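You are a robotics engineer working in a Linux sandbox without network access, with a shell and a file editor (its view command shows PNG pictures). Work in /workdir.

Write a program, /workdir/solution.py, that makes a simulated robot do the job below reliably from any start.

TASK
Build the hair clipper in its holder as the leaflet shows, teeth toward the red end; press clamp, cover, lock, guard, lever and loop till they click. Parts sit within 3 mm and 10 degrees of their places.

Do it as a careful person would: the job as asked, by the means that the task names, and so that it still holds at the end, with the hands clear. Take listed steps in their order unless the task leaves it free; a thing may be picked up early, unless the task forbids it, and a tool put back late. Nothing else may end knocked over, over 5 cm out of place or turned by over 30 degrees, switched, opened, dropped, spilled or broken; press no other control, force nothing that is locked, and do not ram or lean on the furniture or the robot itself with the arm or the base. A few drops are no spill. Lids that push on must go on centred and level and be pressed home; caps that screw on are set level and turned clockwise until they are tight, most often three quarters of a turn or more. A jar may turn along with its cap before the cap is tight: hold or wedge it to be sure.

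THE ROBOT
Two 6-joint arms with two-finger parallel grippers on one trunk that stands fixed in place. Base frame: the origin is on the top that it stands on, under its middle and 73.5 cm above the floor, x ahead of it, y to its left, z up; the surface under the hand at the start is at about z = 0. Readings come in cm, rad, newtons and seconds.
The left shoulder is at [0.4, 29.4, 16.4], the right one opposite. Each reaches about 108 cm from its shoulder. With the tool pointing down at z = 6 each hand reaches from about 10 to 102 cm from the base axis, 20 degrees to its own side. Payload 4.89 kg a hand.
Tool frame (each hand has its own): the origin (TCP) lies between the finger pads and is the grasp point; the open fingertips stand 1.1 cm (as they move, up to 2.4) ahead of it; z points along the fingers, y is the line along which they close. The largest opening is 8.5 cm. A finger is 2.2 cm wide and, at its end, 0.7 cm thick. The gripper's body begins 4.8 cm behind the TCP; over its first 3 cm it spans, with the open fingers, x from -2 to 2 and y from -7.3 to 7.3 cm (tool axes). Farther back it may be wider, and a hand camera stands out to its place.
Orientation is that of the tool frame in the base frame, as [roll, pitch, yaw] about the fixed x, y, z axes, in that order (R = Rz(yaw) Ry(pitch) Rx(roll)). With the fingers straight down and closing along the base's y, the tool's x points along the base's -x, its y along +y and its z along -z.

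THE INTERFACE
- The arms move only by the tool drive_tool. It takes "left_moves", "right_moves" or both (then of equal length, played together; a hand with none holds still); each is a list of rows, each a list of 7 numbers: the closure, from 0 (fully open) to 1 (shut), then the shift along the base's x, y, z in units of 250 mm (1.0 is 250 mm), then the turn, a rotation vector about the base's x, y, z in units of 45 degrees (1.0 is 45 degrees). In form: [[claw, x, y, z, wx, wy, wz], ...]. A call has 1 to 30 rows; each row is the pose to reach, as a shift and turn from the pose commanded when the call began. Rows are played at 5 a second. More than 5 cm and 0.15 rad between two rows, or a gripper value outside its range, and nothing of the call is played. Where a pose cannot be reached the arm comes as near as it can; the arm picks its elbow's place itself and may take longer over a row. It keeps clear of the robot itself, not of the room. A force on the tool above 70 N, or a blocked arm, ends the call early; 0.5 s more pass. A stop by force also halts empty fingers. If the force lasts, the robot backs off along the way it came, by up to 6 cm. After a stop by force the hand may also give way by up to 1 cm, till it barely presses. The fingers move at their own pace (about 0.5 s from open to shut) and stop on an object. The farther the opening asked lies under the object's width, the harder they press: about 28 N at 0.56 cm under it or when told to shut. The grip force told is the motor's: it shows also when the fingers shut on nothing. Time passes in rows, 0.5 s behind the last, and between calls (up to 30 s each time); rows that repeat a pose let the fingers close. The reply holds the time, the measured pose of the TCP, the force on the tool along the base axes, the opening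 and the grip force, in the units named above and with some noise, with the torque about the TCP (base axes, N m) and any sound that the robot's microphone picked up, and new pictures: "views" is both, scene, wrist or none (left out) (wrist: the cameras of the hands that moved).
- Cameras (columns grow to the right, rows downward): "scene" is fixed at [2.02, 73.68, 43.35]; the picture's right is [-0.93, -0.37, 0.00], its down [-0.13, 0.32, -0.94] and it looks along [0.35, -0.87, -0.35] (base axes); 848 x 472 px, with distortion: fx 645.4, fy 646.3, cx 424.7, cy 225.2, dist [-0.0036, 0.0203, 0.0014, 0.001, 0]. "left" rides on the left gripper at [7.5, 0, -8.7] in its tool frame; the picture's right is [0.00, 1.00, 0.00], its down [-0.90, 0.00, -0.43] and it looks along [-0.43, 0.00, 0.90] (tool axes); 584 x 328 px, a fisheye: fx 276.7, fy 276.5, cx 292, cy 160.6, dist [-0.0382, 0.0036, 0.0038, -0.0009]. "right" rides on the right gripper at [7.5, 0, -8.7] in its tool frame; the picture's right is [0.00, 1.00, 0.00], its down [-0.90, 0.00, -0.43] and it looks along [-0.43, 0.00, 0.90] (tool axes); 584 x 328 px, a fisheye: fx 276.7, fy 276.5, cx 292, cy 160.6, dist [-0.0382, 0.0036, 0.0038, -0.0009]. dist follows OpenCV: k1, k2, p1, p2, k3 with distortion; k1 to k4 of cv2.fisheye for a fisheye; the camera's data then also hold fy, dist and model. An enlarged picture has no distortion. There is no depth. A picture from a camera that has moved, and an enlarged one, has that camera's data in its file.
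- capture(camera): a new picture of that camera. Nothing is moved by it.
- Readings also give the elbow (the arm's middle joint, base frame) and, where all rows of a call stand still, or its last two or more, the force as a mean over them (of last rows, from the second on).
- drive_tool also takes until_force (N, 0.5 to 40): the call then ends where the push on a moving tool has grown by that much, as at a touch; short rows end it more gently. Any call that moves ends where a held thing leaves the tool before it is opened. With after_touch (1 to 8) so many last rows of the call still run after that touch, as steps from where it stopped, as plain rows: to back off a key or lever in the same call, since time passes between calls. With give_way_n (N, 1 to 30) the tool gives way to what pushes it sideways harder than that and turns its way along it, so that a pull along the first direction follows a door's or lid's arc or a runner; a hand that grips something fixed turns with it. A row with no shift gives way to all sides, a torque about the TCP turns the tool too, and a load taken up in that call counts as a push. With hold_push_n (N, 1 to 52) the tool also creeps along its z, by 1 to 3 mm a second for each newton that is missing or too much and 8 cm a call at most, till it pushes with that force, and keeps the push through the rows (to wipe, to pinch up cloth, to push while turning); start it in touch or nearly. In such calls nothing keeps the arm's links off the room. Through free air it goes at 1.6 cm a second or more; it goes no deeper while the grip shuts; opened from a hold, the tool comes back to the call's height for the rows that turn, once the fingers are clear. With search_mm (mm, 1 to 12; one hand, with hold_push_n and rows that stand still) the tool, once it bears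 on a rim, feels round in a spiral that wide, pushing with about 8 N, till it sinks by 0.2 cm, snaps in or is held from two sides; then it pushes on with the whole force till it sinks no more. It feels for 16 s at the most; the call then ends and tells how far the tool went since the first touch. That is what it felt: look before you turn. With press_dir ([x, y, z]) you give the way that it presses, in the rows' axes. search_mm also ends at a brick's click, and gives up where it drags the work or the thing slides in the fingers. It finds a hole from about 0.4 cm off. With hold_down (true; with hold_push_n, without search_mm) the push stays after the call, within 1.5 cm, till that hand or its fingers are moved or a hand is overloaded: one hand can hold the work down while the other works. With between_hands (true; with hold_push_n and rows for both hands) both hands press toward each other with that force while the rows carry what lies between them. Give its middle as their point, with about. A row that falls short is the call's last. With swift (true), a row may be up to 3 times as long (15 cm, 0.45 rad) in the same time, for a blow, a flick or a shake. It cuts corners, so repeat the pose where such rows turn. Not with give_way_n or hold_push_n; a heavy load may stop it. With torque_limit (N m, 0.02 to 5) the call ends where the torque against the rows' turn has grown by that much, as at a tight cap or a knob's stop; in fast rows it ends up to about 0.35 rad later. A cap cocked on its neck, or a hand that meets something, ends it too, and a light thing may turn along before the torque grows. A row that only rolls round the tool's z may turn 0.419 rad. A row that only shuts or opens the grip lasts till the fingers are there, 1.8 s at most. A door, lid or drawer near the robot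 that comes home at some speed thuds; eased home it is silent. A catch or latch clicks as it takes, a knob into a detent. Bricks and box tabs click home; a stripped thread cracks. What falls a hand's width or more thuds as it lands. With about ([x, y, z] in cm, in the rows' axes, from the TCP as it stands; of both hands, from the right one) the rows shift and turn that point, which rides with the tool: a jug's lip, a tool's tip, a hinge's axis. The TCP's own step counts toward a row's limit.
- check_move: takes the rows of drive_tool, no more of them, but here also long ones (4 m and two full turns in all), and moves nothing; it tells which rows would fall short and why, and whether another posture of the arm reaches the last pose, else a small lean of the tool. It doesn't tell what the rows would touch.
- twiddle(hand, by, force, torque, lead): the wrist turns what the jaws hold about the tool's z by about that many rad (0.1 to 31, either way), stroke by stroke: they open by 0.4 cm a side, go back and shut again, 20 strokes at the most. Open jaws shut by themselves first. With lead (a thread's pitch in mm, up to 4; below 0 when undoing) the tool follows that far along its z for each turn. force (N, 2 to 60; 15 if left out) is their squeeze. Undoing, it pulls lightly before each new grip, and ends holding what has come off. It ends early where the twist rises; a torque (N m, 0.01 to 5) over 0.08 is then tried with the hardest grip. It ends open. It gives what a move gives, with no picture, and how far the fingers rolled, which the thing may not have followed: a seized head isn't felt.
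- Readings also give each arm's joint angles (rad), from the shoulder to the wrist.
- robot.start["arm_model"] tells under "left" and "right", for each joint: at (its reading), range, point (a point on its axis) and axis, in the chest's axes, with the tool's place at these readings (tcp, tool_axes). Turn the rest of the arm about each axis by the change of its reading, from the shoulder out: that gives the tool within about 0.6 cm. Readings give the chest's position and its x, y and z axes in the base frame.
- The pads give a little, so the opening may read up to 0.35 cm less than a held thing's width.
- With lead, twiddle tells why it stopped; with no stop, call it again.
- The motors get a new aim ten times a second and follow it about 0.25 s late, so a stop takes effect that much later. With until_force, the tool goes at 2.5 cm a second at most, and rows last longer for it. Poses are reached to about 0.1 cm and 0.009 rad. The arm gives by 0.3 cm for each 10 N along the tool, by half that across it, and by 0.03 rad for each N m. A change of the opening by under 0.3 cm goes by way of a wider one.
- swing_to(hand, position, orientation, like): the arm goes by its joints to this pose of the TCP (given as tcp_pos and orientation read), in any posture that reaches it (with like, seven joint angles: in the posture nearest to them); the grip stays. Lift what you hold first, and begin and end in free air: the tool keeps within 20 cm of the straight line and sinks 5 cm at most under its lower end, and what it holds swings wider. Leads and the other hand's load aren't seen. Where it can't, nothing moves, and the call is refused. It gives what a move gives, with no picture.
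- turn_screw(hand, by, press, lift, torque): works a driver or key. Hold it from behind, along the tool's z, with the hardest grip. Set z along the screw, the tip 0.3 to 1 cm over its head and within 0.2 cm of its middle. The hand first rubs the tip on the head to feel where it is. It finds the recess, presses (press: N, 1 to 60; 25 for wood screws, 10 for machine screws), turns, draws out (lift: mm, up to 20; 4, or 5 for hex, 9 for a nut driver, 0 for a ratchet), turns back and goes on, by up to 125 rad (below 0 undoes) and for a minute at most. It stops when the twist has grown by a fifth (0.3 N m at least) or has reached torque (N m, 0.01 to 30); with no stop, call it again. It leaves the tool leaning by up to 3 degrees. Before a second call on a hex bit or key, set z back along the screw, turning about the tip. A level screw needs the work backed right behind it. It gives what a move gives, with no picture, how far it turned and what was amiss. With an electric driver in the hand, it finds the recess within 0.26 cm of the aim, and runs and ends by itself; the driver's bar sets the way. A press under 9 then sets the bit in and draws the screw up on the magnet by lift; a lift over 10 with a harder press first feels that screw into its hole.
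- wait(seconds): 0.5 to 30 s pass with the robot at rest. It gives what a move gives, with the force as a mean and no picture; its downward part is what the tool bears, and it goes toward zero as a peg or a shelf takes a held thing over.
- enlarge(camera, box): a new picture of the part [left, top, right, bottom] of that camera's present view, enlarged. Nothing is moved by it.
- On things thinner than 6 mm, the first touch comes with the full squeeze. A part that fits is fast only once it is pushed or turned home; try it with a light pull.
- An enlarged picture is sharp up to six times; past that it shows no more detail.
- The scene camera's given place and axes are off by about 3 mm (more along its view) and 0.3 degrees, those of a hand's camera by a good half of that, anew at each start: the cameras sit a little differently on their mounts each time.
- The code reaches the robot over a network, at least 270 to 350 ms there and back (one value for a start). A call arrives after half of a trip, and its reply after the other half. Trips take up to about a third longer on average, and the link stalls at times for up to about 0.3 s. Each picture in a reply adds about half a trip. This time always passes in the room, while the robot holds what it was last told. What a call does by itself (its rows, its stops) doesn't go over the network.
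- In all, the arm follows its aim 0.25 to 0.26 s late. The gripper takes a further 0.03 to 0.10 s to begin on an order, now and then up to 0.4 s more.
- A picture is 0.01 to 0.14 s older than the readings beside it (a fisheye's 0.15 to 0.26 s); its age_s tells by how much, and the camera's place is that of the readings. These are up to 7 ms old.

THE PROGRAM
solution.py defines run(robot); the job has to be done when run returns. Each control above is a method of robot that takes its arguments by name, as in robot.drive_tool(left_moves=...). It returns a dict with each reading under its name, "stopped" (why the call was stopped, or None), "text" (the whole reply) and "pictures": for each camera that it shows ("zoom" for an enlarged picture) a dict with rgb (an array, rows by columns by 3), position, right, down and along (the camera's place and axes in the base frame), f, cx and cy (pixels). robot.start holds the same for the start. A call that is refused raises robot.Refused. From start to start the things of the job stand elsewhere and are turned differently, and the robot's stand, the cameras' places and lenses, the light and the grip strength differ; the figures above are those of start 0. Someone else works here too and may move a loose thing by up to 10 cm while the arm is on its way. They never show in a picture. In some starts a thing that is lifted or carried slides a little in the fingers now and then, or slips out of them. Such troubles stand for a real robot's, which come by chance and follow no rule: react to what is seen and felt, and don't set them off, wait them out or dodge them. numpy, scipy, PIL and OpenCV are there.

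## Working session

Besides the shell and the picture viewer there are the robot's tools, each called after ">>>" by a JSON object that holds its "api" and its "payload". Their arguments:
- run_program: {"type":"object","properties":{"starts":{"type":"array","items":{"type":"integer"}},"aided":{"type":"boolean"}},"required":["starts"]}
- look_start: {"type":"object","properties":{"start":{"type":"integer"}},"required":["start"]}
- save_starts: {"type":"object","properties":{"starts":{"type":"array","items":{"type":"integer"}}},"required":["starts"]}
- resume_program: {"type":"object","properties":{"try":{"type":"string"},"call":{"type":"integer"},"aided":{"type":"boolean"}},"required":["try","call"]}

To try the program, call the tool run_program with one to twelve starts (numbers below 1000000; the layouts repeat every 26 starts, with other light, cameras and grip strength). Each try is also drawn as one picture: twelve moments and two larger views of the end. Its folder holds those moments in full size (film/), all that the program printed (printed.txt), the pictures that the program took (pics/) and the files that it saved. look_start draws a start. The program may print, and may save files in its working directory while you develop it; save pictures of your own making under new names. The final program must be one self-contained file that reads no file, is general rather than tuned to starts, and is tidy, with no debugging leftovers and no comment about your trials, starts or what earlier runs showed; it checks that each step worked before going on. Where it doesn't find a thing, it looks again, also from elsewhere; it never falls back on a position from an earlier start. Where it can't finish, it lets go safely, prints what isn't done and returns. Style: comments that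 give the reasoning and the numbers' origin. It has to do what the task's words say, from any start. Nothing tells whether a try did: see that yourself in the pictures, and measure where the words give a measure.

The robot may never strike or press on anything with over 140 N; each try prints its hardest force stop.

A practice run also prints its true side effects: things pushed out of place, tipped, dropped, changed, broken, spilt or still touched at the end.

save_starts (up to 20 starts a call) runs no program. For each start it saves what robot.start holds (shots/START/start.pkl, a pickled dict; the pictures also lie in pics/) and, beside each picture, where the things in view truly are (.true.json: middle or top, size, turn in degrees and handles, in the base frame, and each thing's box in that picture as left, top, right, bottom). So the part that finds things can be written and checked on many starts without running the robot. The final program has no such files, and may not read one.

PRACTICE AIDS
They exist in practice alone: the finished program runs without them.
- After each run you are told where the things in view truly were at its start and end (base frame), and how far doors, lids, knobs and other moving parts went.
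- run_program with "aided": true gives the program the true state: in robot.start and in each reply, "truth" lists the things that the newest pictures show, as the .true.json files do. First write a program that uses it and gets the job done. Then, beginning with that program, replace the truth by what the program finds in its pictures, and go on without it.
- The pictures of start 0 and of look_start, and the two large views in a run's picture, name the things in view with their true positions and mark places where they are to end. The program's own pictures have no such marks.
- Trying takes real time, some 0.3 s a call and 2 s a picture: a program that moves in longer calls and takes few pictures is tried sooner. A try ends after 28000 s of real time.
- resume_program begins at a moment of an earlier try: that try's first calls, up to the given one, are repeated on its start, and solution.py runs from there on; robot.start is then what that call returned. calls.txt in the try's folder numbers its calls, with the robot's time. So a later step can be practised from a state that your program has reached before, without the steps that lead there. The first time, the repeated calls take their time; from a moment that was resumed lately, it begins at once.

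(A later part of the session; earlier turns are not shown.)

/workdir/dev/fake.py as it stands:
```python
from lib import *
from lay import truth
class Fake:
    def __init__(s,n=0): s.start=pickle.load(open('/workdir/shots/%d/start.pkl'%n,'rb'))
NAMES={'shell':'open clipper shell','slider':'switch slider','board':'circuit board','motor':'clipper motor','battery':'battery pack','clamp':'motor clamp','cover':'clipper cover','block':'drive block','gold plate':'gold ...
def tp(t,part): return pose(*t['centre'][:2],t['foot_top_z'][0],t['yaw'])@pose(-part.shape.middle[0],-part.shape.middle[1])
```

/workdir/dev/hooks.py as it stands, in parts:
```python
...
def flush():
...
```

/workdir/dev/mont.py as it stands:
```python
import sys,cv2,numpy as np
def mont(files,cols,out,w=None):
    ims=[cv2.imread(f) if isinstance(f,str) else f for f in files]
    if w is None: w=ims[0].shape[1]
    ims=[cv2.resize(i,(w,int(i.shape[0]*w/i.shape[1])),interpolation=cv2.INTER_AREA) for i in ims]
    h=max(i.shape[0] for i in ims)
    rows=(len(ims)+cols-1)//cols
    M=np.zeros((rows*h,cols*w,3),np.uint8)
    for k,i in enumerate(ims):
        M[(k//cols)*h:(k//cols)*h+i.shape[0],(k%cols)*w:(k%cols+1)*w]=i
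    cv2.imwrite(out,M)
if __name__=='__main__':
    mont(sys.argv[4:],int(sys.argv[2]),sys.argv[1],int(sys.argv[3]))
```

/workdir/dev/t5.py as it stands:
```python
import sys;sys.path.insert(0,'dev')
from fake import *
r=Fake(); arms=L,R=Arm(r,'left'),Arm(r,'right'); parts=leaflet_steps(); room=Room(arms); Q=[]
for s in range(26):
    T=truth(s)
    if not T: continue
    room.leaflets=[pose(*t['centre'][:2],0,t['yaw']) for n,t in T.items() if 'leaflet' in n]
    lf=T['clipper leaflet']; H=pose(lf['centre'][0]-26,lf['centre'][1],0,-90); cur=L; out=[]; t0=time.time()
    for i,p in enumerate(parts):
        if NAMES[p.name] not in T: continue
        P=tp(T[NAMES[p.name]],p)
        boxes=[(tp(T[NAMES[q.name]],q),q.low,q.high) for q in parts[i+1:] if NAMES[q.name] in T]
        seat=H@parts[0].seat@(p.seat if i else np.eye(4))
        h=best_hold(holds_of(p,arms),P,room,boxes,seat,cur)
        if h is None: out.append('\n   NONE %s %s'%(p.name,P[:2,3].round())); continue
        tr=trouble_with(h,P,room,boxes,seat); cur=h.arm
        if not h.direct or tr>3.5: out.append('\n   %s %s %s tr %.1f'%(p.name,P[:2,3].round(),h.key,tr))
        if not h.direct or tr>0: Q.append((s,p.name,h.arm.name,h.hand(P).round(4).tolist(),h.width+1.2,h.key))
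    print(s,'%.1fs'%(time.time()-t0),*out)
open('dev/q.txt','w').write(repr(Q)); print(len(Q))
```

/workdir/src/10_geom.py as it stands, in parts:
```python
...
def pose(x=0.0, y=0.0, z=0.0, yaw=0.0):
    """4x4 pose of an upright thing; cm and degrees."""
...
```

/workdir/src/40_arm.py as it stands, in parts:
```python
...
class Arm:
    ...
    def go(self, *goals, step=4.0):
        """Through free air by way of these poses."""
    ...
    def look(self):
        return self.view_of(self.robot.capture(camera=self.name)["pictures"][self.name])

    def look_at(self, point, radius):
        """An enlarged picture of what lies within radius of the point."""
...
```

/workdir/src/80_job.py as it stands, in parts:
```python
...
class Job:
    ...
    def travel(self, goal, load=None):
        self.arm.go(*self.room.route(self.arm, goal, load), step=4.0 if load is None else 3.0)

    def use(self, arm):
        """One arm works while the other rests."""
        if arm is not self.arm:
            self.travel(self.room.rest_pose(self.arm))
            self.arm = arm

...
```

>>> {"api": "resume_program", "payload": {"try": "014_start0", "call": 381, "aided": true}}

```text
start 0: the program ran to its end; ended at 858 s after 72 calls; force stops 0; side effects: none; picture: runs/015_start0/film.png
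truly, at the start (base frame, cm): open clipper shell middle [52.5, 25.4, 1.7], turned -164.0 degrees; switch slider middle [35.3, 14.6, 0.9], turned -106.0 degrees; circuit board middle [21.4, -25.0, 2.0], turned -73.0 degrees; battery pack middle [26.3, -14.7, 1.0], turned 99.0 degrees; clipper motor middle [44.0, -10.0, 0.9], turned -25.0 degrees; drive block middle [18.1, -10.9, 0.5], turned -77.0 degrees; gold comb plate middle [23.1, -30.4, 1.5], turned -73.0 degrees; steel comb plate middle [25.1, -36.9, 1.6], turned -73.0 degrees; motor clamp middle [31.2, 7.5, 0.8], turned -18.0 degrees; clipper cover middle [41.1, -36.8, 1.0], turned -123.0 degrees; plate lock middle [29.5, -47.7, 0.5], turned -117.0 degrees; grey guard comb middle [45.3, -23.8, 0.9], turned 85.0 degrees; taper lever middle [33.1, 22.4, 0.6], turned -147.0 degrees; hanging loop middle [20.6, 19.3, 0.5], turned 55.0 degrees; clipper leaflet middle [60.9, -9.5, 13.3], turned -90.0 degrees; ribbed rest middle [23.4, -31.3, 0.7], turned -73.0 degrees
truly, at the end (base frame, cm): open clipper shell middle [34.3, -8.2, 4.7], turned -90.0 degrees; switch slider middle [35.0, -8.8, 4.3], turned -180.0 degrees; circuit board middle [35.0, -8.9, 5.0], turned -90.0 degrees; battery pack middle [35.0, -4.6, 4.4], turned -90.0 degrees; clipper motor middle [35.0, -12.1, 4.3], turned -90.0 degrees; drive block middle [35.0, -15.5, 5.0], turned -90.0 degrees; gold comb plate middle [35.0, -16.2, 5.6], turned -90.0 degrees; steel comb plate middle [35.0, -16.3, 5.9], turned -90.0 degrees; motor clamp middle [35.0, -11.9, 4.8], turned 90.0 degrees; clipper cover middle [34.9, -7.6, 5.6], turned -89.0 degrees; plate lock middle [35.0, -15.2, 6.6], turned -89.0 degrees; grey guard comb middle [35.0, -17.9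, 6.2], turned -90.0 degrees; taper lever middle [31.8, -11.2, 4.8], turned -89.0 degrees; hanging loop middle [35.0, 0.7, 4.7], turned -90.0 degrees
e [0.013 0.023 0.001] [0.013 0.022 0.001]
  plate [ 0.073 -0.032  0.     0.     0.    -0.004] 0.8342660429496291
    above off [ 0.024 -0.023  0.956] F [-0.6 -0.2 -1.2] w 5.26
      [768 drive_tool] stopped in row 6 (left hand): TOUCH [0.0, -0.5, -0.2] 5.26
    touch off [-0.056 -0.063  0.566] F [ 0.  -0.5 -0.2] w 5.26
      [774 drive_tool] the left tool went since the first touch: [0.19, -0.02, -0.66] heard: snap stopped in row 3 (left hand): it sank and bears again, or is held from two sides; the commanded pose is now the measured one [0.0, -0.5, 1.4] 5.26
    search off [-0.027  0.157 -0.114] F [-0.26 -0.81  7.12] w 5.26
    open off [-0.027  0.157 -0.124] F [-0.22  0.17  0.02] w 5.93
  seated [ 0.074 -0.026  0.     0.003  0.024 -0.004] 0.42085029098702775 shell [-1.347 -0.044 -0.001]
  truth in seat [ 0.02  0.16 -0.06] yaw 0 tilt 0 [5.3, 7.0]
== lever t 778 call 403 cpu 3
  grasp ('left', False, 0, 0) w 3.99 [-0.02  -0.037 -0.057 -0.002 -0.001  0.002]
  held change [ 0.074  0.156 -0.     0.    -0.     0.008] q 0.71
  site change [0.003 0.021 0.001] [0.013 0.088 0.003]
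    above off [-0.037 -0.016  1.096] F [ 0.1 -0.3  0.9] w 3.99
      [808 drive_tool] stopped in row 5 (left hand): TOUCH [0.3, 0.4, 1.3] 3.99
    touch off [-0.037 -0.046  0.676] F [0.3 0.4 1.3] w 3.99
      [811 drive_tool] the left tool went since the first touch: [0.01, -0.03, -0.09] heard: snap stopped in row 3 (left hand): it sank and bears again, or is held from two sides; the commanded pose is now the measured one [0.9, -0.8, 0.3] 3.99
    search off [-0.007 -0.026 -0.014] F [ 0.14 -0.95  4.52] w 3.99
    open off [-0.007 -0.026 -0.014] F [0.14 0.09 0.38] w 4.59
  seated [ 0.015  0.041  0.    -0.01   0.002  0.005] 0.8037829425131409 shell [-1.35  -0.051 -0.001]
  truth in seat [-0.02 -0.01  0.12] yaw 0 tilt 0 [4.2, 5.3]
== loop t 815 call 428 cpu 5
  grasp ('left', False, 0, 0) w 2.0 [ 0.091 -0.001  0.025  0.002 -0.002 -0.005]
  held change [ 0.038 -0.013  0.    -0.     0.    -0.003] q 0.73
  site change [ 0.012 -0.005  0.001] [ 0.012 -0.006  0.001]
    above off [-0.038  0.002  1.136] F [0.2 0.  1.1] w 2.0
      [848 drive_tool] heard: snap stopped in row 10 (left hand): TOUCH [1.2, -3.1, -0.1] 2.0
    touch off [ 0.012 -0.038  0.056] F [ 1.2 -3.1 -0.1] w 2.0
    open off [-0.128 -0.038  0.036] F [ 0.15 -0.69 -0.07] w 2.61
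  seated [ 0.072  0.03   0.    -0.005 -0.001 -0.004] 0.7627040067646903 shell [-1.369 -0.058  0.   ]
  truth in seat [0.07 0.04 0.1 ] yaw 0 tilt 0 [4.2, 5.1]
```

View /workdir/runs/015_start0/film.png

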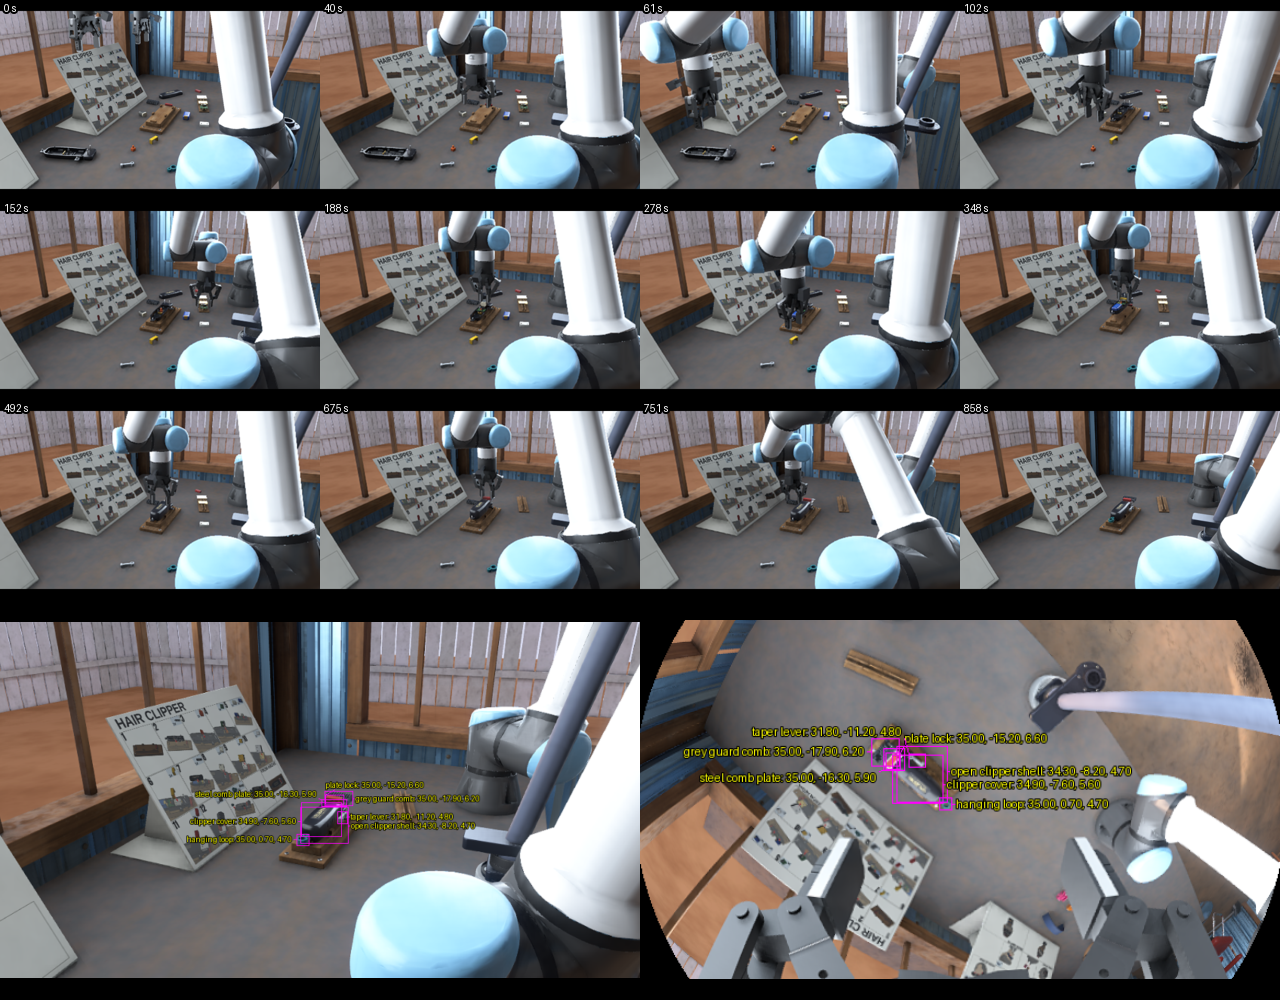

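```bash
cd /workdir && ls runs/015_start0 | head -50 | tr '\n' ' '
```

```text
001_guard_recognise.jpg 001_guard_recognise.pkl 002_guard_grasp.jpg 002_guard_grasp.pkl 003_guard_grasp.jpg 003_guard_grasp.pkl 004_guard_insert.jpg 004_guard_insert.pkl 005_guard_check.jpg 005_guard_check.pkl 006_lever_recognise.jpg 006_lever_recognise.pkl 007_lever_grasp.jpg 007_lever_grasp.pkl 008_lever_grasp.jpg 008_lever_grasp.pkl 009_lever_insert.jpg 009_lever_insert.pkl 010_lever_check.jpg 010_lever_check.pkl 011_loop_recognise.jpg 011_loop_recognise.pkl 012_loop_grasp.jpg 012_loop_grasp.pkl 013_loop_grasp.jpg 013_loop_grasp.pkl 014_loop_insert.jpg 014_loop_insert.pkl 015_loop_check.jpg 015_loop_check.pkl calls.txt film film.png pics printed.txt solution.py state_guard.pkl state_lever.pkl state_loop.pkl 
```

```bash
cd /workdir && ls -la --time-style=full-iso runs/014_start0 | awk '{print $7,$9}' | sort | sed -n '2,4p;$p' ; ls -la --time-style=full-iso runs/015_start0 | awk '{print $7,$9}' | sort | sed -n '2,4p;$p'; ls -la --time-style=full-iso solution.py dev/exp1.py dev/t5.py; python3 dev/mont.py v/a.png 3 584 shots/1/pics/000_left.png shots/1/pics/000_right.png shots/14/pics/000_left.png
```

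```text
00:00:00.000000000 calls.txt
00:00:00.000000000 film.png
20:00:44.099977200 solution.py
20:55:50.716605643 ..
00:00:00.000000000 calls.txt
00:00:00.000000000 film.png
20:55:50.716605643 ..
21:14:33.052555240 .
-rw-r--r-- 1 agent agent  1669 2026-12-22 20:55:15.140607241 +0000 dev/exp1.py
-rw-r--r-- 1 agent agent  1188 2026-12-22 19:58:34.160759975 +0000 dev/t5.py
-rw-r--r-- 1 agent agent 61978 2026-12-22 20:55:15.172607239 +0000 solution.py
```

View /workdir/v/a.png

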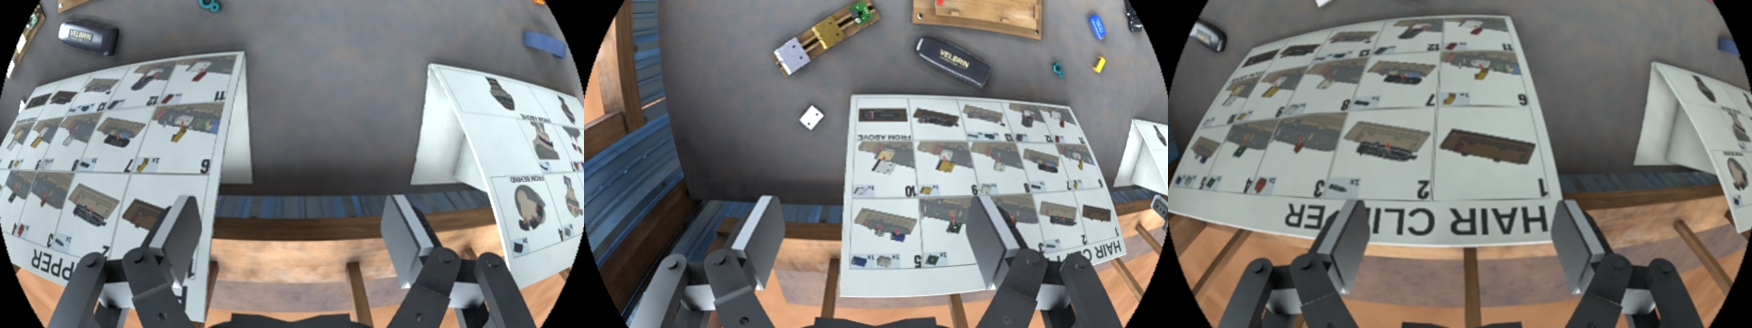

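```bash
cd /workdir && cat > dev/col1.py <<'E'
def survey(self):
    for a in self.arms: a.go(pose(*a.pose[:2,3],max(34,a.pose[2,3])))
    for arm in self.arms[::-1]:
        self.use(arm); s=arm.side
        for hand,y in ((pose(34,38.5*s,50,-90*s),34*s),(pose(25,8*s,50,90*s),14*s)):
            self.travel(hand)
            arm.look()
            for x in (15,48): arm.look_at(np.array([x,y,0.]),22)
    flush()
def run(robot):
    j=Job(robot); survey(j)
E
./mk hooks col1
```

```text
(no output)
```

>>> {"api": "run_program", "payload": {"starts": [27,28,30,31,33,36,39,40,44,49,50,51], "aided": true}}

```text
start 27: the program ran to its end; ended at 41 s after 20 calls; force stops 0; side effects: none; picture: runs/016_start27/film.png
truly, at the start (base frame, cm): open clipper shell middle [22.8, 28.3, 1.7], turned 17.0 degrees; switch slider middle [14.9, -8.3, 0.9], turned 16.0 degrees; circuit board middle [38.0, -28.9, 2.0], turned -60.0 degrees; battery pack middle [33.7, 16.9, 1.0], turned 39.0 degrees; clipper motor middle [21.4, 0.7, 0.9], turned 101.0 degrees; drive block middle [54.8, -37.3, 0.5], turned -134.0 degrees; gold comb plate middle [40.9, -33.8, 1.5], turned -60.0 degrees; steel comb plate middle [44.3, -39.7, 1.6], turned -60.0 degrees; motor clamp middle [41.3, 18.3, 0.8], turned -119.0 degrees; clipper cover middle [45.1, -14.4, 1.0], turned 68.0 degrees; plate lock middle [13.3, -14.8, 0.5], turned 146.0 degrees; grey guard comb middle [23.6, -17.6, 0.9], turned 116.0 degrees; taper lever middle [25.2, 8.3, 0.6], turned -104.0 degrees; hanging loop middle [44.4, 7.1, 0.5], turned 47.0 degrees; clipper leaflet middle [60.9, -9.5, 13.3], turned -90.0 degrees; ribbed rest middle [41.4, -34.7, 0.7], turned -60.0 degrees
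truly, at the end (base frame, cm): open clipper shell middle [22.8, 28.3, 1.7], turned 17.0 degrees; switch slider middle [14.9, -8.3, 0.9], turned 16.0 degrees; circuit board middle [38.0, -28.9, 2.0], turned -60.0 degrees; battery pack middle [33.7, 16.9, 1.0], turned 39.0 degrees; clipper motor middle [21.4, 0.7, 0.9], turned 101.0 degrees; drive block middle [54.8, -37.3, 0.5], turned -134.0 degrees; gold comb plate middle [40.9, -33.8, 1.5], turned -60.0 degrees; steel comb plate middle [44.3, -39.7, 1.6], turned -60.0 degrees; motor clamp middle [41.3, 18.3, 0.8], turned -119.0 degrees; clipper cover middle [45.1, -14.4, 1.0], turned 68.0 degrees; plate lock middle [13.3, -14.8, 0.5], turned 146.0 degrees; grey guard comb middle [23.6, -17.6, 0.9], turned 116.0 degrees; taper lever middle [25.2, 8.3, 0.6], turned -104.0 degrees; hanging loop middle [44.4, 7.1, 0.5], turned 47.0 degrees

start 28: the program ran to its end; ended at 42 s after 20 calls; force stops 0; side effects: none; picture: runs/016_start28/film.png
truly, at the start (base frame, cm): open clipper shell middle [32.2, 37.2, 1.7], turned -122.0 degrees; switch slider middle [21.9, 6.8, 0.9], turned -115.0 degrees; circuit board middle [30.2, -23.2, 2.0], turned -92.0 degrees; battery pack middle [39.8, 1.9, 1.0], turned 59.0 degrees; clipper motor middle [7.6, 1.3, 0.9], turned -83.0 degrees; drive block middle [34.9, -44.3, 0.5], turned -59.0 degrees; gold comb plate middle [30.1, -28.9, 1.5], turned -92.0 degrees; steel comb plate middle [29.9, -35.7, 1.6], turned -92.0 degrees; motor clamp middle [39.0, 12.3, 0.8], turned 12.0 degrees; clipper cover middle [47.2, -29.6, 1.0], turned 109.0 degrees; grey guard comb middle [19.7, -33.9, 0.9], turned 159.0 degrees; taper lever middle [13.3, -11.2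, 0.6], turned -14.0 degrees; hanging loop middle [20.3, 13.5, 0.5], turned 62.0 degrees; clipper leaflet middle [54.5, 2.7, 13.3], turned -91.0 degrees; ribbed rest middle [30.0, -29.9, 0.7], turned -92.0 degrees
truly, at the end (base frame, cm): open clipper shell middle [32.2, 37.2, 1.7], turned -122.0 degrees; switch slider middle [21.9, 6.8, 0.9], turned -115.0 degrees; circuit board middle [30.2, -23.2, 2.0], turned -92.0 degrees; battery pack middle [39.8, 1.9, 1.0], turned 59.0 degrees; clipper motor middle [7.6, 1.3, 0.9], turned -83.0 degrees; drive block middle [34.9, -44.3, 0.5], turned -59.0 degrees; gold comb plate middle [30.1, -28.9, 1.5], turned -92.0 degrees; steel comb plate middle [29.9, -35.7, 1.6], turned -92.0 degrees; motor clamp middle [39.0, 12.3, 0.8], turned 12.0 degrees; clipper cover middle [47.2, -29.6, 1.0], turned 109.0 degrees; plate lock middle [11.3, -18.5, 0.5], turned -133.0 degrees; grey guard comb middle [19.7, -33.9, 0.9], turned 159.0 degrees; taper lever middle [13.3, -11.2, 0.6], turned -14.0 degrees; hanging loop middle [20.3, 13.5, 0.5], turned 62.0 degrees

start 30: the program ran to its end; ended at 42 s after 20 calls; force stops 0; side effects: none; picture: runs/016_start30/film.png
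truly, at the start (base frame, cm): open clipper shell middle [53.5, 34.4, 1.7], turned -130.0 degrees; switch slider middle [18.4, 30.4, 0.9], turned -37.0 degrees; circuit board middle [25.9, -13.6, 2.0], turned -63.0 degrees; battery pack middle [31.9, 25.1, 1.0], turned 76.0 degrees; clipper motor middle [23.2, 9.1, 0.9], turned 6.0 degrees; drive block middle [12.1, 19.9, 0.5], turned 173.0 degrees; gold comb plate middle [28.5, -18.6, 1.5], turned -63.0 degrees; steel comb plate middle [31.6, -24.7, 1.6], turned -63.0 degrees; motor clamp middle [26.6, -2.0, 0.8], turned -50.0 degrees; clipper cover middle [41.5, -26.4, 1.0], turned 109.0 degrees; plate lock middle [39.5, -15.5, 0.5], turned 2.0 degrees; grey guard comb middle [18.0, -23.4, 0.9], turned 76.0 degrees; taper lever middle [38.3, 22.5, 0.6], turned 91.0 degrees; hanging loop middle [44.3, -5.9, 0.5], turned 149.0 degrees; clipper leaflet middle [59.5, -4.4, 13.3], turned -89.0 degrees; ribbed rest middle [29.0, -19.5, 0.7], turned -63.0 degrees
truly, at the end (base frame, cm): open clipper shell middle [53.5, 34.4, 1.7], turned -130.0 degrees; switch slider middle [18.4, 30.4, 0.9], turned -37.0 degrees; circuit board middle [25.9, -13.6, 2.0], turned -63.0 degrees; battery pack middle [31.9, 25.1, 1.0], turned 76.0 degrees; clipper motor middle [23.2, 9.1, 0.9], turned 6.0 degrees; drive block middle [12.1, 19.9, 0.5], turned 173.0 degrees; gold comb plate middle [28.5, -18.6, 1.5], turned -63.0 degrees; steel comb plate middle [31.6, -24.7, 1.6], turned -63.0 degrees; motor clamp middle [26.6, -2.0, 0.8], turned -50.0 degrees; clipper cover middle [41.5, -26.4, 1.0], turned 109.0 degrees; plate lock middle [39.5, -15.5, 0.5], turned 2.0 degrees; grey guard comb middle [18.0, -23.4, 0.9], turned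 76.0 degrees; taper lever middle [38.3, 22.5, 0.6], turned 91.0 degrees; hanging loop middle [44.3, -5.9, 0.5], turned 149.0 degrees

start 31: the program ran to its end; ended at 42 s after 20 calls; force stops 0; side effects: none; picture: runs/016_start31/film.png
truly, at the start (base frame, cm): open clipper shell middle [35.5, 36.5, 1.7], turned 64.0 degrees; switch slider middle [36.8, 15.0, 0.9], turned -79.0 degrees; circuit board middle [41.1, 0.3, 2.0], turned -85.0 degrees; battery pack middle [8.4, 13.6, 1.0], turned -174.0 degrees; clipper motor middle [35.6, 20.4, 0.9], turned 22.0 degrees; drive block middle [6.8, -6.4, 0.5], turned -60.0 degrees; gold comb plate middle [41.6, -5.4, 1.5], turned -85.0 degrees; steel comb plate middle [42.1, -12.2, 1.6], turned -85.0 degrees; motor clamp middle [42.8, 15.9, 0.8], turned 36.0 degrees; clipper cover middle [40.3, -27.2, 1.0], turned 172.0 degrees; plate lock middle [19.4, -0.5, 0.5], turned 134.0 degrees; grey guard comb middle [20.3, -35.6, 0.9], turned -117.0 degrees; taper lever middle [15.4, 14.4, 0.6], turned -62.0 degrees; hanging loop middle [22.1, 29.1, 0.5], turned -161.0 degrees; clipper leaflet middle [55.9, 5.5, 13.3], turned -90.0 degrees; ribbed rest middle [41.6, -6.4, 0.7], turned -85.0 degrees
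truly, at the end (base frame, cm): open clipper shell middle [35.5, 36.5, 1.7], turned 64.0 degrees; switch slider middle [36.8, 15.0, 0.9], turned -79.0 degrees; circuit board middle [41.1, 0.3, 2.0], turned -85.0 degrees; battery pack middle [8.4, 13.6, 1.0], turned -174.0 degrees; clipper motor middle [35.6, 20.4, 0.9], turned 22.0 degrees; drive block middle [6.8, -6.4, 0.5], turned -60.0 degrees; gold comb plate middle [41.6, -5.4, 1.5], turned -85.0 degrees; steel comb plate middle [42.1, -12.2, 1.6], turned -85.0 degrees; motor clamp middle [42.8, 15.9, 0.8], turned 36.0 degrees; clipper cover middle [40.3, -27.2, 1.0], turned 172.0 degrees; plate lock middle [19.4, -0.5, 0.5], turned 134.0 degrees; grey guard comb middle [20.3, -35.6, 0.9], turned -117.0 degrees; taper lever middle [15.4, 14.4, 0.6], turned -62.0 degrees; hanging loop middle [22.1, 29.1, 0.5], turned -161.0 degrees

start 33: the program ran to its end; ended at 42 s after 20 calls; force stops 0; side effects: none; picture: runs/016_start33/film.png
truly, at the start (base frame, cm): open clipper shell middle [46.7, 41.9, 1.7], turned -153.0 degrees; switch slider middle [10.8, 21.4, 0.9], turned 112.0 degrees; circuit board middle [36.6, -9.4, 2.0], turned -120.0 degrees; battery pack middle [34.9, 23.3, 1.0], turned 47.0 degrees; clipper motor middle [21.9, 6.7, 0.9], turned 4.0 degrees; drive block middle [27.0, 23.1, 0.5], turned 138.0 degrees; gold comb plate middle [33.8, -14.3, 1.5], turned -120.0 degrees; steel comb plate middle [30.3, -20.2, 1.6], turned -120.0 degrees; motor clamp middle [21.2, 33.1, 0.8], turned 20.0 degrees; clipper cover middle [39.4, -30.7, 1.0], turned 4.0 degrees; plate lock middle [23.0, -11.7, 0.5], turned -51.0 degrees; grey guard comb middle [12.2, -7.8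, 0.9], turned -102.0 degrees; taper lever middle [14.0, 14.7, 0.6], turned -135.0 degrees; hanging loop middle [-0.9, 16.6, 0.5], turned -34.0 degrees; clipper leaflet middle [55.1, 4.7, 13.3], turned -88.0 degrees; ribbed rest middle [33.3, -15.2, 0.7], turned -120.0 degrees
truly, at the end (base frame, cm): open clipper shell middle [46.7, 41.9, 1.7], turned -153.0 degrees; switch slider middle [10.8, 21.4, 0.9], turned 112.0 degrees; circuit board middle [36.6, -9.4, 2.0], turned -120.0 degrees; battery pack middle [34.9, 23.3, 1.0], turned 47.0 degrees; clipper motor middle [21.9, 6.7, 0.9], turned 4.0 degrees; drive block middle [27.0, 23.1, 0.5], turned 138.0 degrees; gold comb plate middle [33.8, -14.3, 1.5], turned -120.0 degrees; steel comb plate middle [30.3, -20.2, 1.6], turned -120.0 degrees; motor clamp middle [21.2, 33.1, 0.8], turned 20.0 degrees; clipper cover middle [39.4, -30.7, 1.0], turned 4.0 degrees; plate lock middle [23.0, -11.7, 0.5], turned -51.0 degrees; grey guard comb middle [12.2, -7.8, 0.9], turned -102.0 degrees; taper lever middle [14.0, 14.7, 0.6], turned -135.0 degrees; hanging loop middle [-0.9, 16.6, 0.5], turned -34.0 degrees
      [1 drive_tool] head pan, tilt: [0.239, 1.152] [0.0, 0.5, -0.8] 8.53
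      [2 drive_tool] head pan, tilt: [0.239, 1.152] [-0.1, -1.3, -0.3] 8.54
      [7 drive_tool] head pan, tilt: [0.239, 1.152] [-0.8, -0.4, -0.4] 8.53
      [12 drive_tool] head pan, tilt: [0.239, 1.152] [-0.1, -0.9, -0.8] 8.54
      [20 drive_tool] head pan, tilt: [0.239, 1.152] [0.1, -0.7, 0.2] 8.54
      [28 drive_tool] head pan, tilt: [0.239, 1.152] [0.5, 0.1, 0.0] 8.54
      [31 drive_tool] head pan, tilt: [0.239, 1.152] [0.2, 0.2, -0.1] 8.53
      [40 drive_tool] head pan, tilt: [0.239, 1.152] [0.0, -0.2, -0.7] 8.53

start 36: the program ran to its end; ended at 42 s after 20 calls; force stops 0; side effects: none; picture: runs/016_start36/film.png
truly, at the start (base frame, cm): open clipper shell middle [32.8, 24.2, 1.7], turned -90.0 degrees; switch slider middle [46.8, 19.0, 0.9], turned -64.0 degrees; circuit board middle [28.7, -25.8, 2.0], turned -101.0 degrees; battery pack middle [24.7, 31.9, 1.0], turned -85.0 degrees; clipper motor middle [22.6, 25.0, 0.9], turned 179.0 degrees; drive block middle [15.7, -2.1, 0.5], turned -96.0 degrees; gold comb plate middle [27.6, -31.4, 1.5], turned -101.0 degrees; steel comb plate middle [26.3, -38.0, 1.6], turned -101.0 degrees; motor clamp middle [13.7, -20.6, 0.8], turned -91.0 degrees; clipper cover middle [16.9, -12.6, 1.0], turned -178.0 degrees; plate lock middle [16.5, -31.9, 0.5], turned -43.0 degrees; grey guard comb middle [18.2, -39.0, 0.9], turned 33.0 degrees; taper lever middle [27.9, 11.7, 0.6], turned -145.0 degrees; hanging loop middle [38.3, 5.9, 0.5], turned -130.0 degrees; clipper leaflet middle [53.5, -4.5, 13.3], turned -91.0 degrees; ribbed rest middle [27.4, -32.3, 0.7], turned -101.0 degrees
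truly, at the end (base frame, cm): open clipper shell middle [32.8, 24.2, 1.7], turned -90.0 degrees; switch slider middle [46.8, 19.0, 0.9], turned -64.0 degrees; circuit board middle [28.7, -25.8, 2.0], turned -101.0 degrees; battery pack middle [24.7, 31.9, 1.0], turned -85.0 degrees; clipper motor middle [22.6, 25.0, 0.9], turned 179.0 degrees; drive block middle [15.7, -2.1, 0.5], turned -96.0 degrees; gold comb plate middle [27.6, -31.4, 1.5], turned -101.0 degrees; steel comb plate middle [26.3, -38.0, 1.6], turned -101.0 degrees; motor clamp middle [13.7, -20.6, 0.8], turned -91.0 degrees; clipper cover middle [16.9, -12.6, 1.0], turned -178.0 degrees; plate lock middle [16.5, -31.9, 0.5], turned -43.0 degrees; grey guard comb middle [18.2, -39.0, 0.9], turned 33.0 degrees; taper lever middle [27.9, 11.7, 0.6], turned -145.0 degrees; hanging loop middle [38.3, 5.9, 0.5], turned -130.0 degrees

start 39: the program ran to its end; ended at 43 s after 20 calls; force stops 0; side effects: none; picture: runs/016_start39/film.png
truly, at the start (base frame, cm): open clipper shell middle [18.4, 2.1, 1.7], turned -91.0 degrees; switch slider middle [17.1, 13.7, 0.9], turned 126.0 degrees; circuit board middle [42.6, -20.8, 2.0], turned -79.0 degrees; battery pack middle [32.2, 31.4, 1.0], turned -12.0 degrees; clipper motor middle [36.0, 20.9, 0.9], turned -19.0 degrees; drive block middle [19.0, -31.1, 0.5], turned 88.0 degrees; gold comb plate middle [43.7, -26.4, 1.5], turned -79.0 degrees; steel comb plate middle [45.0, -33.0, 1.6], turned -79.0 degrees; motor clamp middle [52.5, 29.2, 0.8], turned -146.0 degrees; clipper cover middle [12.8, -24.1, 1.0], turned -176.0 degrees; plate lock middle [51.0, -28.0, 0.5], turned -1.0 degrees; grey guard comb middle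 [18.6, -13.7, 0.9], turned 98.0 degrees; taper lever middle [41.2, 18.3, 0.6], turned -66.0 degrees; hanging loop middle [22.9, 32.2, 0.5], turned 174.0 degrees; clipper leaflet middle [60.2, 1.3, 13.3], turned -89.0 degrees; ribbed rest middle [43.9, -27.3, 0.7], turned -79.0 degrees
truly, at the end (base frame, cm): open clipper shell middle [18.4, 2.1, 1.7], turned -91.0 degrees; switch slider middle [17.1, 13.7, 0.9], turned 126.0 degrees; circuit board middle [42.6, -20.8, 2.0], turned -79.0 degrees; battery pack middle [32.2, 31.4, 1.0], turned -12.0 degrees; clipper motor middle [36.0, 20.9, 0.9], turned -19.0 degrees; drive block middle [19.0, -31.1, 0.5], turned 88.0 degrees; gold comb plate middle [43.7, -26.4, 1.5], turned -79.0 degrees; steel comb plate middle [45.0, -33.0, 1.6], turned -79.0 degrees; motor clamp middle [52.5, 29.2, 0.8], turned -146.0 degrees; clipper cover middle [12.8, -24.1, 1.0], turned -176.0 degrees; plate lock middle [51.0, -28.0, 0.5], turned -1.0 degrees; grey guard comb middle [18.6, -13.7, 0.9], turned 98.0 degrees; taper lever middle [41.2, 18.3, 0.6], turned -66.0 degrees; hanging loop middle [22.9, 32.2, 0.5], turned 174.0 degrees

start 40: the program ran to its end; ended at 42 s after 20 calls; force stops 0; side effects: none; picture: runs/016_start40/film.png
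truly, at the start (base frame, cm): open clipper shell middle [28.8, 20.7, 1.7], turned 2.0 degrees; switch slider middle [28.9, -17.7, 0.9], turned 72.0 degrees; circuit board middle [18.8, -8.1, 2.0], turned -107.0 degrees; battery pack middle [39.0, 7.1, 1.0], turned 69.0 degrees; clipper motor middle [9.6, 28.5, 0.9], turned -99.0 degrees; drive block middle [37.9, -5.8, 0.5], turned -68.0 degrees; gold comb plate middle [17.0, -13.6, 1.5], turned -107.0 degrees; steel comb plate middle [15.0, -20.1, 1.6], turned -107.0 degrees; motor clamp middle [21.4, 44.2, 0.8], turned -23.0 degrees; clipper cover middle [38.3, -34.6, 1.0], turned -121.0 degrees; plate lock middle [24.2, -28.1, 0.5], turned 161.0 degrees; grey guard comb middle [10.0, 7.9, 0.9], turned 38.0 degrees; taper lever middle [17.0, 7.5, 0.6], turned 88.0 degrees; hanging loop middle [21.4, 28.7, 0.5], turned 175.0 degrees; clipper leaflet middle [53.3, 0.4, 13.3], turned -89.0 degrees
truly, at the end (base frame, cm): open clipper shell middle [28.8, 20.7, 1.7], turned 2.0 degrees; switch slider middle [28.9, -17.7, 0.9], turned 72.0 degrees; circuit board middle [18.8, -8.1, 2.0], turned -107.0 degrees; battery pack middle [39.0, 7.1, 1.0], turned 69.0 degrees; clipper motor middle [9.6, 28.5, 0.9], turned -99.0 degrees; drive block middle [37.9, -5.8, 0.5], turned -68.0 degrees; gold comb plate middle [17.0, -13.6, 1.5], turned -107.0 degrees; steel comb plate middle [15.0, -20.1, 1.6], turned -107.0 degrees; motor clamp middle [21.4, 44.2, 0.8], turned -23.0 degrees; clipper cover middle [38.3, -34.6, 1.0], turned -121.0 degrees; plate lock middle [24.2, -28.1, 0.5], turned 161.0 degrees; grey guard comb middle [10.0, 7.9, 0.9], turned 38.0 degrees; taper lever middle [17.0, 7.5, 0.6], turned 88.0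 degrees; hanging loop middle [21.4, 28.7, 0.5], turned 175.0 degrees

start 44: the program ran to its end; ended at 42 s after 20 calls; force stops 0; side effects: none; picture: runs/016_start44/film.png
truly, at the start (base frame, cm): open clipper shell middle [35.6, 35.1, 1.7], turned -116.0 degrees; switch slider middle [42.2, 50.6, 0.9], turned 132.0 degrees; circuit board middle [40.2, -6.2, 2.0], turned -100.0 degrees; battery pack middle [36.9, 53.8, 1.0], turned -99.0 degrees; clipper motor middle [17.3, 18.0, 0.9], turned -150.0 degrees; drive block middle [15.2, 7.5, 0.5], turned -149.0 degrees; gold comb plate middle [39.1, -11.8, 1.5], turned -100.0 degrees; steel comb plate middle [37.9, -18.5, 1.6], turned -100.0 degrees; motor clamp middle [23.6, 5.7, 0.8], turned -164.0 degrees; clipper cover middle [25.6, -7.7, 1.0], turned -69.0 degrees; plate lock middle [26.6, -20.7, 0.5], turned 70.0 degrees; grey guard comb middle [25.5, -28.6, 0.9], turned -97.0 degrees; taper lever middle [43.1, 3.5, 0.6], turned -62.0 degrees; hanging loop middle [17.4, 42.0, 0.5], turned 119.0 degrees; clipper leaflet middle [56.6, 2.4, 13.3], turned -91.0 degrees; ribbed rest middle [39.0, -12.8, 0.7], turned -100.0 degrees
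truly, at the end (base frame, cm): open clipper shell middle [35.6, 35.1, 1.7], turned -116.0 degrees; switch slider middle [42.2, 50.6, 0.9], turned 132.0 degrees; circuit board middle [40.2, -6.2, 2.0], turned -100.0 degrees; battery pack middle [36.9, 53.8, 1.0], turned -99.0 degrees; clipper motor middle [17.3, 18.0, 0.9], turned -150.0 degrees; drive block middle [15.2, 7.5, 0.5], turned -149.0 degrees; gold comb plate middle [39.1, -11.8, 1.5], turned -100.0 degrees; steel comb plate middle [37.9, -18.5, 1.6], turned -100.0 degrees; motor clamp middle [23.6, 5.7, 0.8], turned -164.0 degrees; clipper cover middle [25.6, -7.7, 1.0], turned -69.0 degrees; plate lock middle [26.6, -20.7, 0.5], turned 70.0 degrees; grey guard comb middle [25.5, -28.6, 0.9], turned -97.0 degrees; taper lever middle [43.1, 3.5, 0.6], turned -62.0 degrees; hanging loop middle [17.4, 42.0, 0.5], turned 119.0 degrees

start 49: the program ran to its end; ended at 42 s after 20 calls; force stops 0; side effects: none; picture: runs/016_start49/film.png
truly, at the start (base frame, cm): open clipper shell middle [24.6, 18.9, 1.7], turned 44.0 degrees; switch slider middle [19.8, -4.1, 0.9], turned -51.0 degrees; circuit board middle [34.0, -22.3, 2.0], turned -90.0 degrees; battery pack middle [58.2, 23.3, 1.0], turned 142.0 degrees; clipper motor middle [6.2, 14.8, 0.9], turned -48.0 degrees; drive block middle [20.9, -13.5, 0.5], turned -99.0 degrees; gold comb plate middle [34.0, -28.0, 1.5], turned -90.0 degrees; steel comb plate middle [34.0, -34.8, 1.6], turned -90.0 degrees; motor clamp middle [14.0, -8.0, 0.8], turned 156.0 degrees; clipper cover middle [43.2, -22.1, 1.0], turned 127.0 degrees; plate lock middle [58.5, -31.1, 0.5], turned -53.0 degrees; grey guard comb middle [23.5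, -26.6, 0.9], turned -53.0 degrees; taper lever middle [16.1, 3.2, 0.6], turned 103.0 degrees; hanging loop middle [46.4, 26.6, 0.5], turned -54.0 degrees; clipper leaflet middle [60.9, -4.5, 13.3], turned -90.0 degrees; ribbed rest middle [34.0, -29.0, 0.7], turned -90.0 degrees
truly, at the end (base frame, cm): open clipper shell middle [24.6, 18.9, 1.7], turned 44.0 degrees; switch slider middle [19.8, -4.1, 0.9], turned -51.0 degrees; circuit board middle [34.0, -22.3, 2.0], turned -90.0 degrees; battery pack middle [58.2, 23.3, 1.0], turned 142.0 degrees; clipper motor middle [6.2, 14.8, 0.9], turned -48.0 degrees; drive block middle [20.9, -13.5, 0.5], turned -99.0 degrees; gold comb plate middle [34.0, -28.0, 1.5], turned -90.0 degrees; steel comb plate middle [34.0, -34.8, 1.6], turned -90.0 degrees; motor clamp middle [14.0, -8.0, 0.8], turned 156.0 degrees; clipper cover middle [43.2, -22.1, 1.0], turned 127.0 degrees; plate lock middle [58.5, -31.1, 0.5], turned -53.0 degrees; grey guard comb middle [23.5, -26.6, 0.9], turned -53.0 degrees; taper lever middle [16.1, 3.2, 0.6], turned 103.0 degrees; hanging loop middle [46.4, 26.6, 0.5], turned -54.0 degrees

start 50: the program ran to its end; ended at 42 s after 20 calls; force stops 0; side effects: none; picture: runs/016_start50/film.png
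truly, at the start (base frame, cm): open clipper shell middle [30.4, 48.3, 1.7], turned 173.0 degrees; switch slider middle [38.6, 7.2, 0.9], turned -101.0 degrees; circuit board middle [32.4, -12.4, 2.0], turned -80.0 degrees; battery pack middle [13.5, 30.1, 1.0], turned -24.0 degrees; clipper motor middle [22.2, -1.0, 0.9], turned 66.0 degrees; drive block middle [10.6, 15.6, 0.5], turned 143.0 degrees; gold comb plate middle [33.4, -18.0, 1.5], turned -80.0 degrees; steel comb plate middle [34.6, -24.7, 1.6], turned -80.0 degrees; motor clamp middle [19.3, 26.7, 0.8], turned -18.0 degrees; clipper cover middle [21.2, -16.4, 1.0], turned -179.0 degrees; plate lock middle [20.8, -28.7, 0.5], turned 6.0 degrees; grey guard comb middle [42.9, -22.2, 0.9], turned -149.0 degrees; taper lever middle [20.8, 14.0, 0.6], turned 38.0 degrees; hanging loop middle [24.3, 25.5, 0.5], turned 49.0 degrees; clipper leaflet middle [54.1, 10.2, 13.3], turned -92.0 degrees; practice head leaflet middle [56.4, 72.5, 13.3], turned -90.0 degrees
truly, at the end (base frame, cm): open clipper shell middle [30.4, 48.3, 1.7], turned 173.0 degrees; switch slider middle [38.6, 7.2, 0.9], turned -101.0 degrees; circuit board middle [32.4, -12.4, 2.0], turned -80.0 degrees; battery pack middle [13.5, 30.1, 1.0], turned -24.0 degrees; clipper motor middle [22.2, -1.0, 0.9], turned 66.0 degrees; drive block middle [10.6, 15.6, 0.5], turned 143.0 degrees; gold comb plate middle [33.4, -18.0, 1.5], turned -80.0 degrees; steel comb plate middle [34.6, -24.7, 1.6], turned -80.0 degrees; motor clamp middle [19.3, 26.7, 0.8], turned -18.0 degrees; clipper cover middle [21.2, -16.4, 1.0], turned -179.0 degrees; plate lock middle [20.8, -28.7, 0.5], turned 6.0 degrees; grey guard comb middle [42.9, -22.2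, 0.9], turned -149.0 degrees; taper lever middle [20.8, 14.0, 0.6], turned 38.0 degrees; hanging loop middle [24.3, 25.5, 0.5], turned 49.0 degrees

start 51: the program ran to its end; ended at 42 s after 20 calls; force stops 0; side effects: none; picture: runs/016_start51/film.png
truly, at the start (base frame, cm): open clipper shell middle [23.8, 15.3, 1.7], turned 57.0 degrees; switch slider middle [3.1, 16.9, 0.9], turned -104.0 degrees; circuit board middle [31.8, -16.8, 2.0], turned -123.0 degrees; battery pack middle [18.9, 39.2, 1.0], turned -103.0 degrees; clipper motor middle [20.6, -0.9, 0.9], turned -86.0 degrees; drive block middle [52.2, -28.1, 0.5], turned 141.0 degrees; gold comb plate middle [28.7, -21.6, 1.5], turned -123.0 degrees; steel comb plate middle [25.0, -27.2, 1.6], turned -123.0 degrees; motor clamp middle [9.9, -3.2, 0.8], turned -167.0 degrees; clipper cover middle [40.1, -6.9, 1.0], turned 81.0 degrees; plate lock middle [15.8, 0.3, 0.5], turned 173.0 degrees; grey guard comb middle [16.5, -37.1, 0.9], turned 16.0 degrees; taper lever middle [40.3, 4.3, 0.6], turned 12.0 degrees; hanging loop middle [3.5, 9.6, 0.5], turned 80.0 degrees; clipper leaflet middle [56.6, -0.8, 13.3], turned -90.0 degrees; practice head leaflet middle [56.4, 67.5, 13.3], turned -90.0 degrees
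truly, at the end (base frame, cm): open clipper shell middle [23.8, 15.3, 1.7], turned 57.0 degrees; switch slider middle [3.1, 16.9, 0.9], turned -104.0 degrees; circuit board middle [31.8, -16.8, 2.0], turned -123.0 degrees; battery pack middle [18.9, 39.2, 1.0], turned -103.0 degrees; clipper motor middle [20.6, -0.9, 0.9], turned -86.0 degrees; drive block middle [52.2, -28.1, 0.5], turned 141.0 degrees; gold comb plate middle [28.7, -21.6, 1.5], turned -123.0 degrees; steel comb plate middle [25.0, -27.2, 1.6], turned -123.0 degrees; motor clamp middle [9.9, -3.2, 0.8], turned -167.0 degrees; clipper cover middle [40.1, -6.9, 1.0], turned 81.0 degrees; plate lock middle [15.8, 0.3, 0.5], turned 173.0 degrees; grey guard comb middle [16.5, -37.1, 0.9], turned 16.0 degrees; taper lever middle [40.3, 4.3, 0.6], turned 12.0 degrees; hanging loop middle [3.5, 9.6, 0.5], turned 80.0 degrees
      [1 drive_tool] head pan, tilt: [0.168, 1.187] [-0.3, -0.2, -0.4] 8.5
      [3 drive_tool] head pan, tilt: [0.168, 1.187] [-0.4, -0.5, -0.1] 8.53
      [8 drive_tool] head pan, tilt: [0.168, 1.187] [0.3, 0.5, -0.4] 8.5
      [12 drive_tool] head pan, tilt: [0.168, 1.187] [-0.6, 0.3, -0.1] 8.53
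      [21 drive_tool] head pan, tilt: [0.168, 1.187] [0.0, -0.2, -0.3] 8.53
      [28 drive_tool] head pan, tilt: [0.168, 1.187] [-0.2, 0.7, -0.3] 8.53
      [32 drive_tool] head pan, tilt: [0.168, 1.187] [-0.1, -0.1, 0.0] 8.5
      [41 drive_tool] head pan, tilt: [0.168, 1.187] [0.9, -0.1, -0.6] 8.5
```

```bash
ls /workdir/runs
```

```text
002_start1
004_start0
005_start0
006_start0
007_start0
008_start0
009_start0
010_start0
011_start0
012_start0
013_start0
014_start0
015_start0
016_start27
016_start28
016_start30
016_start31
016_start33
016_start36
016_start39
016_start40
016_start44
016_start49
016_start50
016_start51
```

```bash
cd /workdir && R=runs/016_start44; python3 dev/mont.py v/a.png 4 470 $R/002*.jpg $R/003*.jpg $R/005*.jpg $R/006*.jpg $R/008*.jpg $R/009*.jpg $R/011*.jpg $R/012*.jpg $R/001*.jpg $R/004*.jpg $R/007*.jpg $R/010*.jpg; python3 -c "
import cv2; i=cv2.imread('v/a.png'); cv2.imwrite('v/a.png',i[:1210])"
```

```text
(no output)
```

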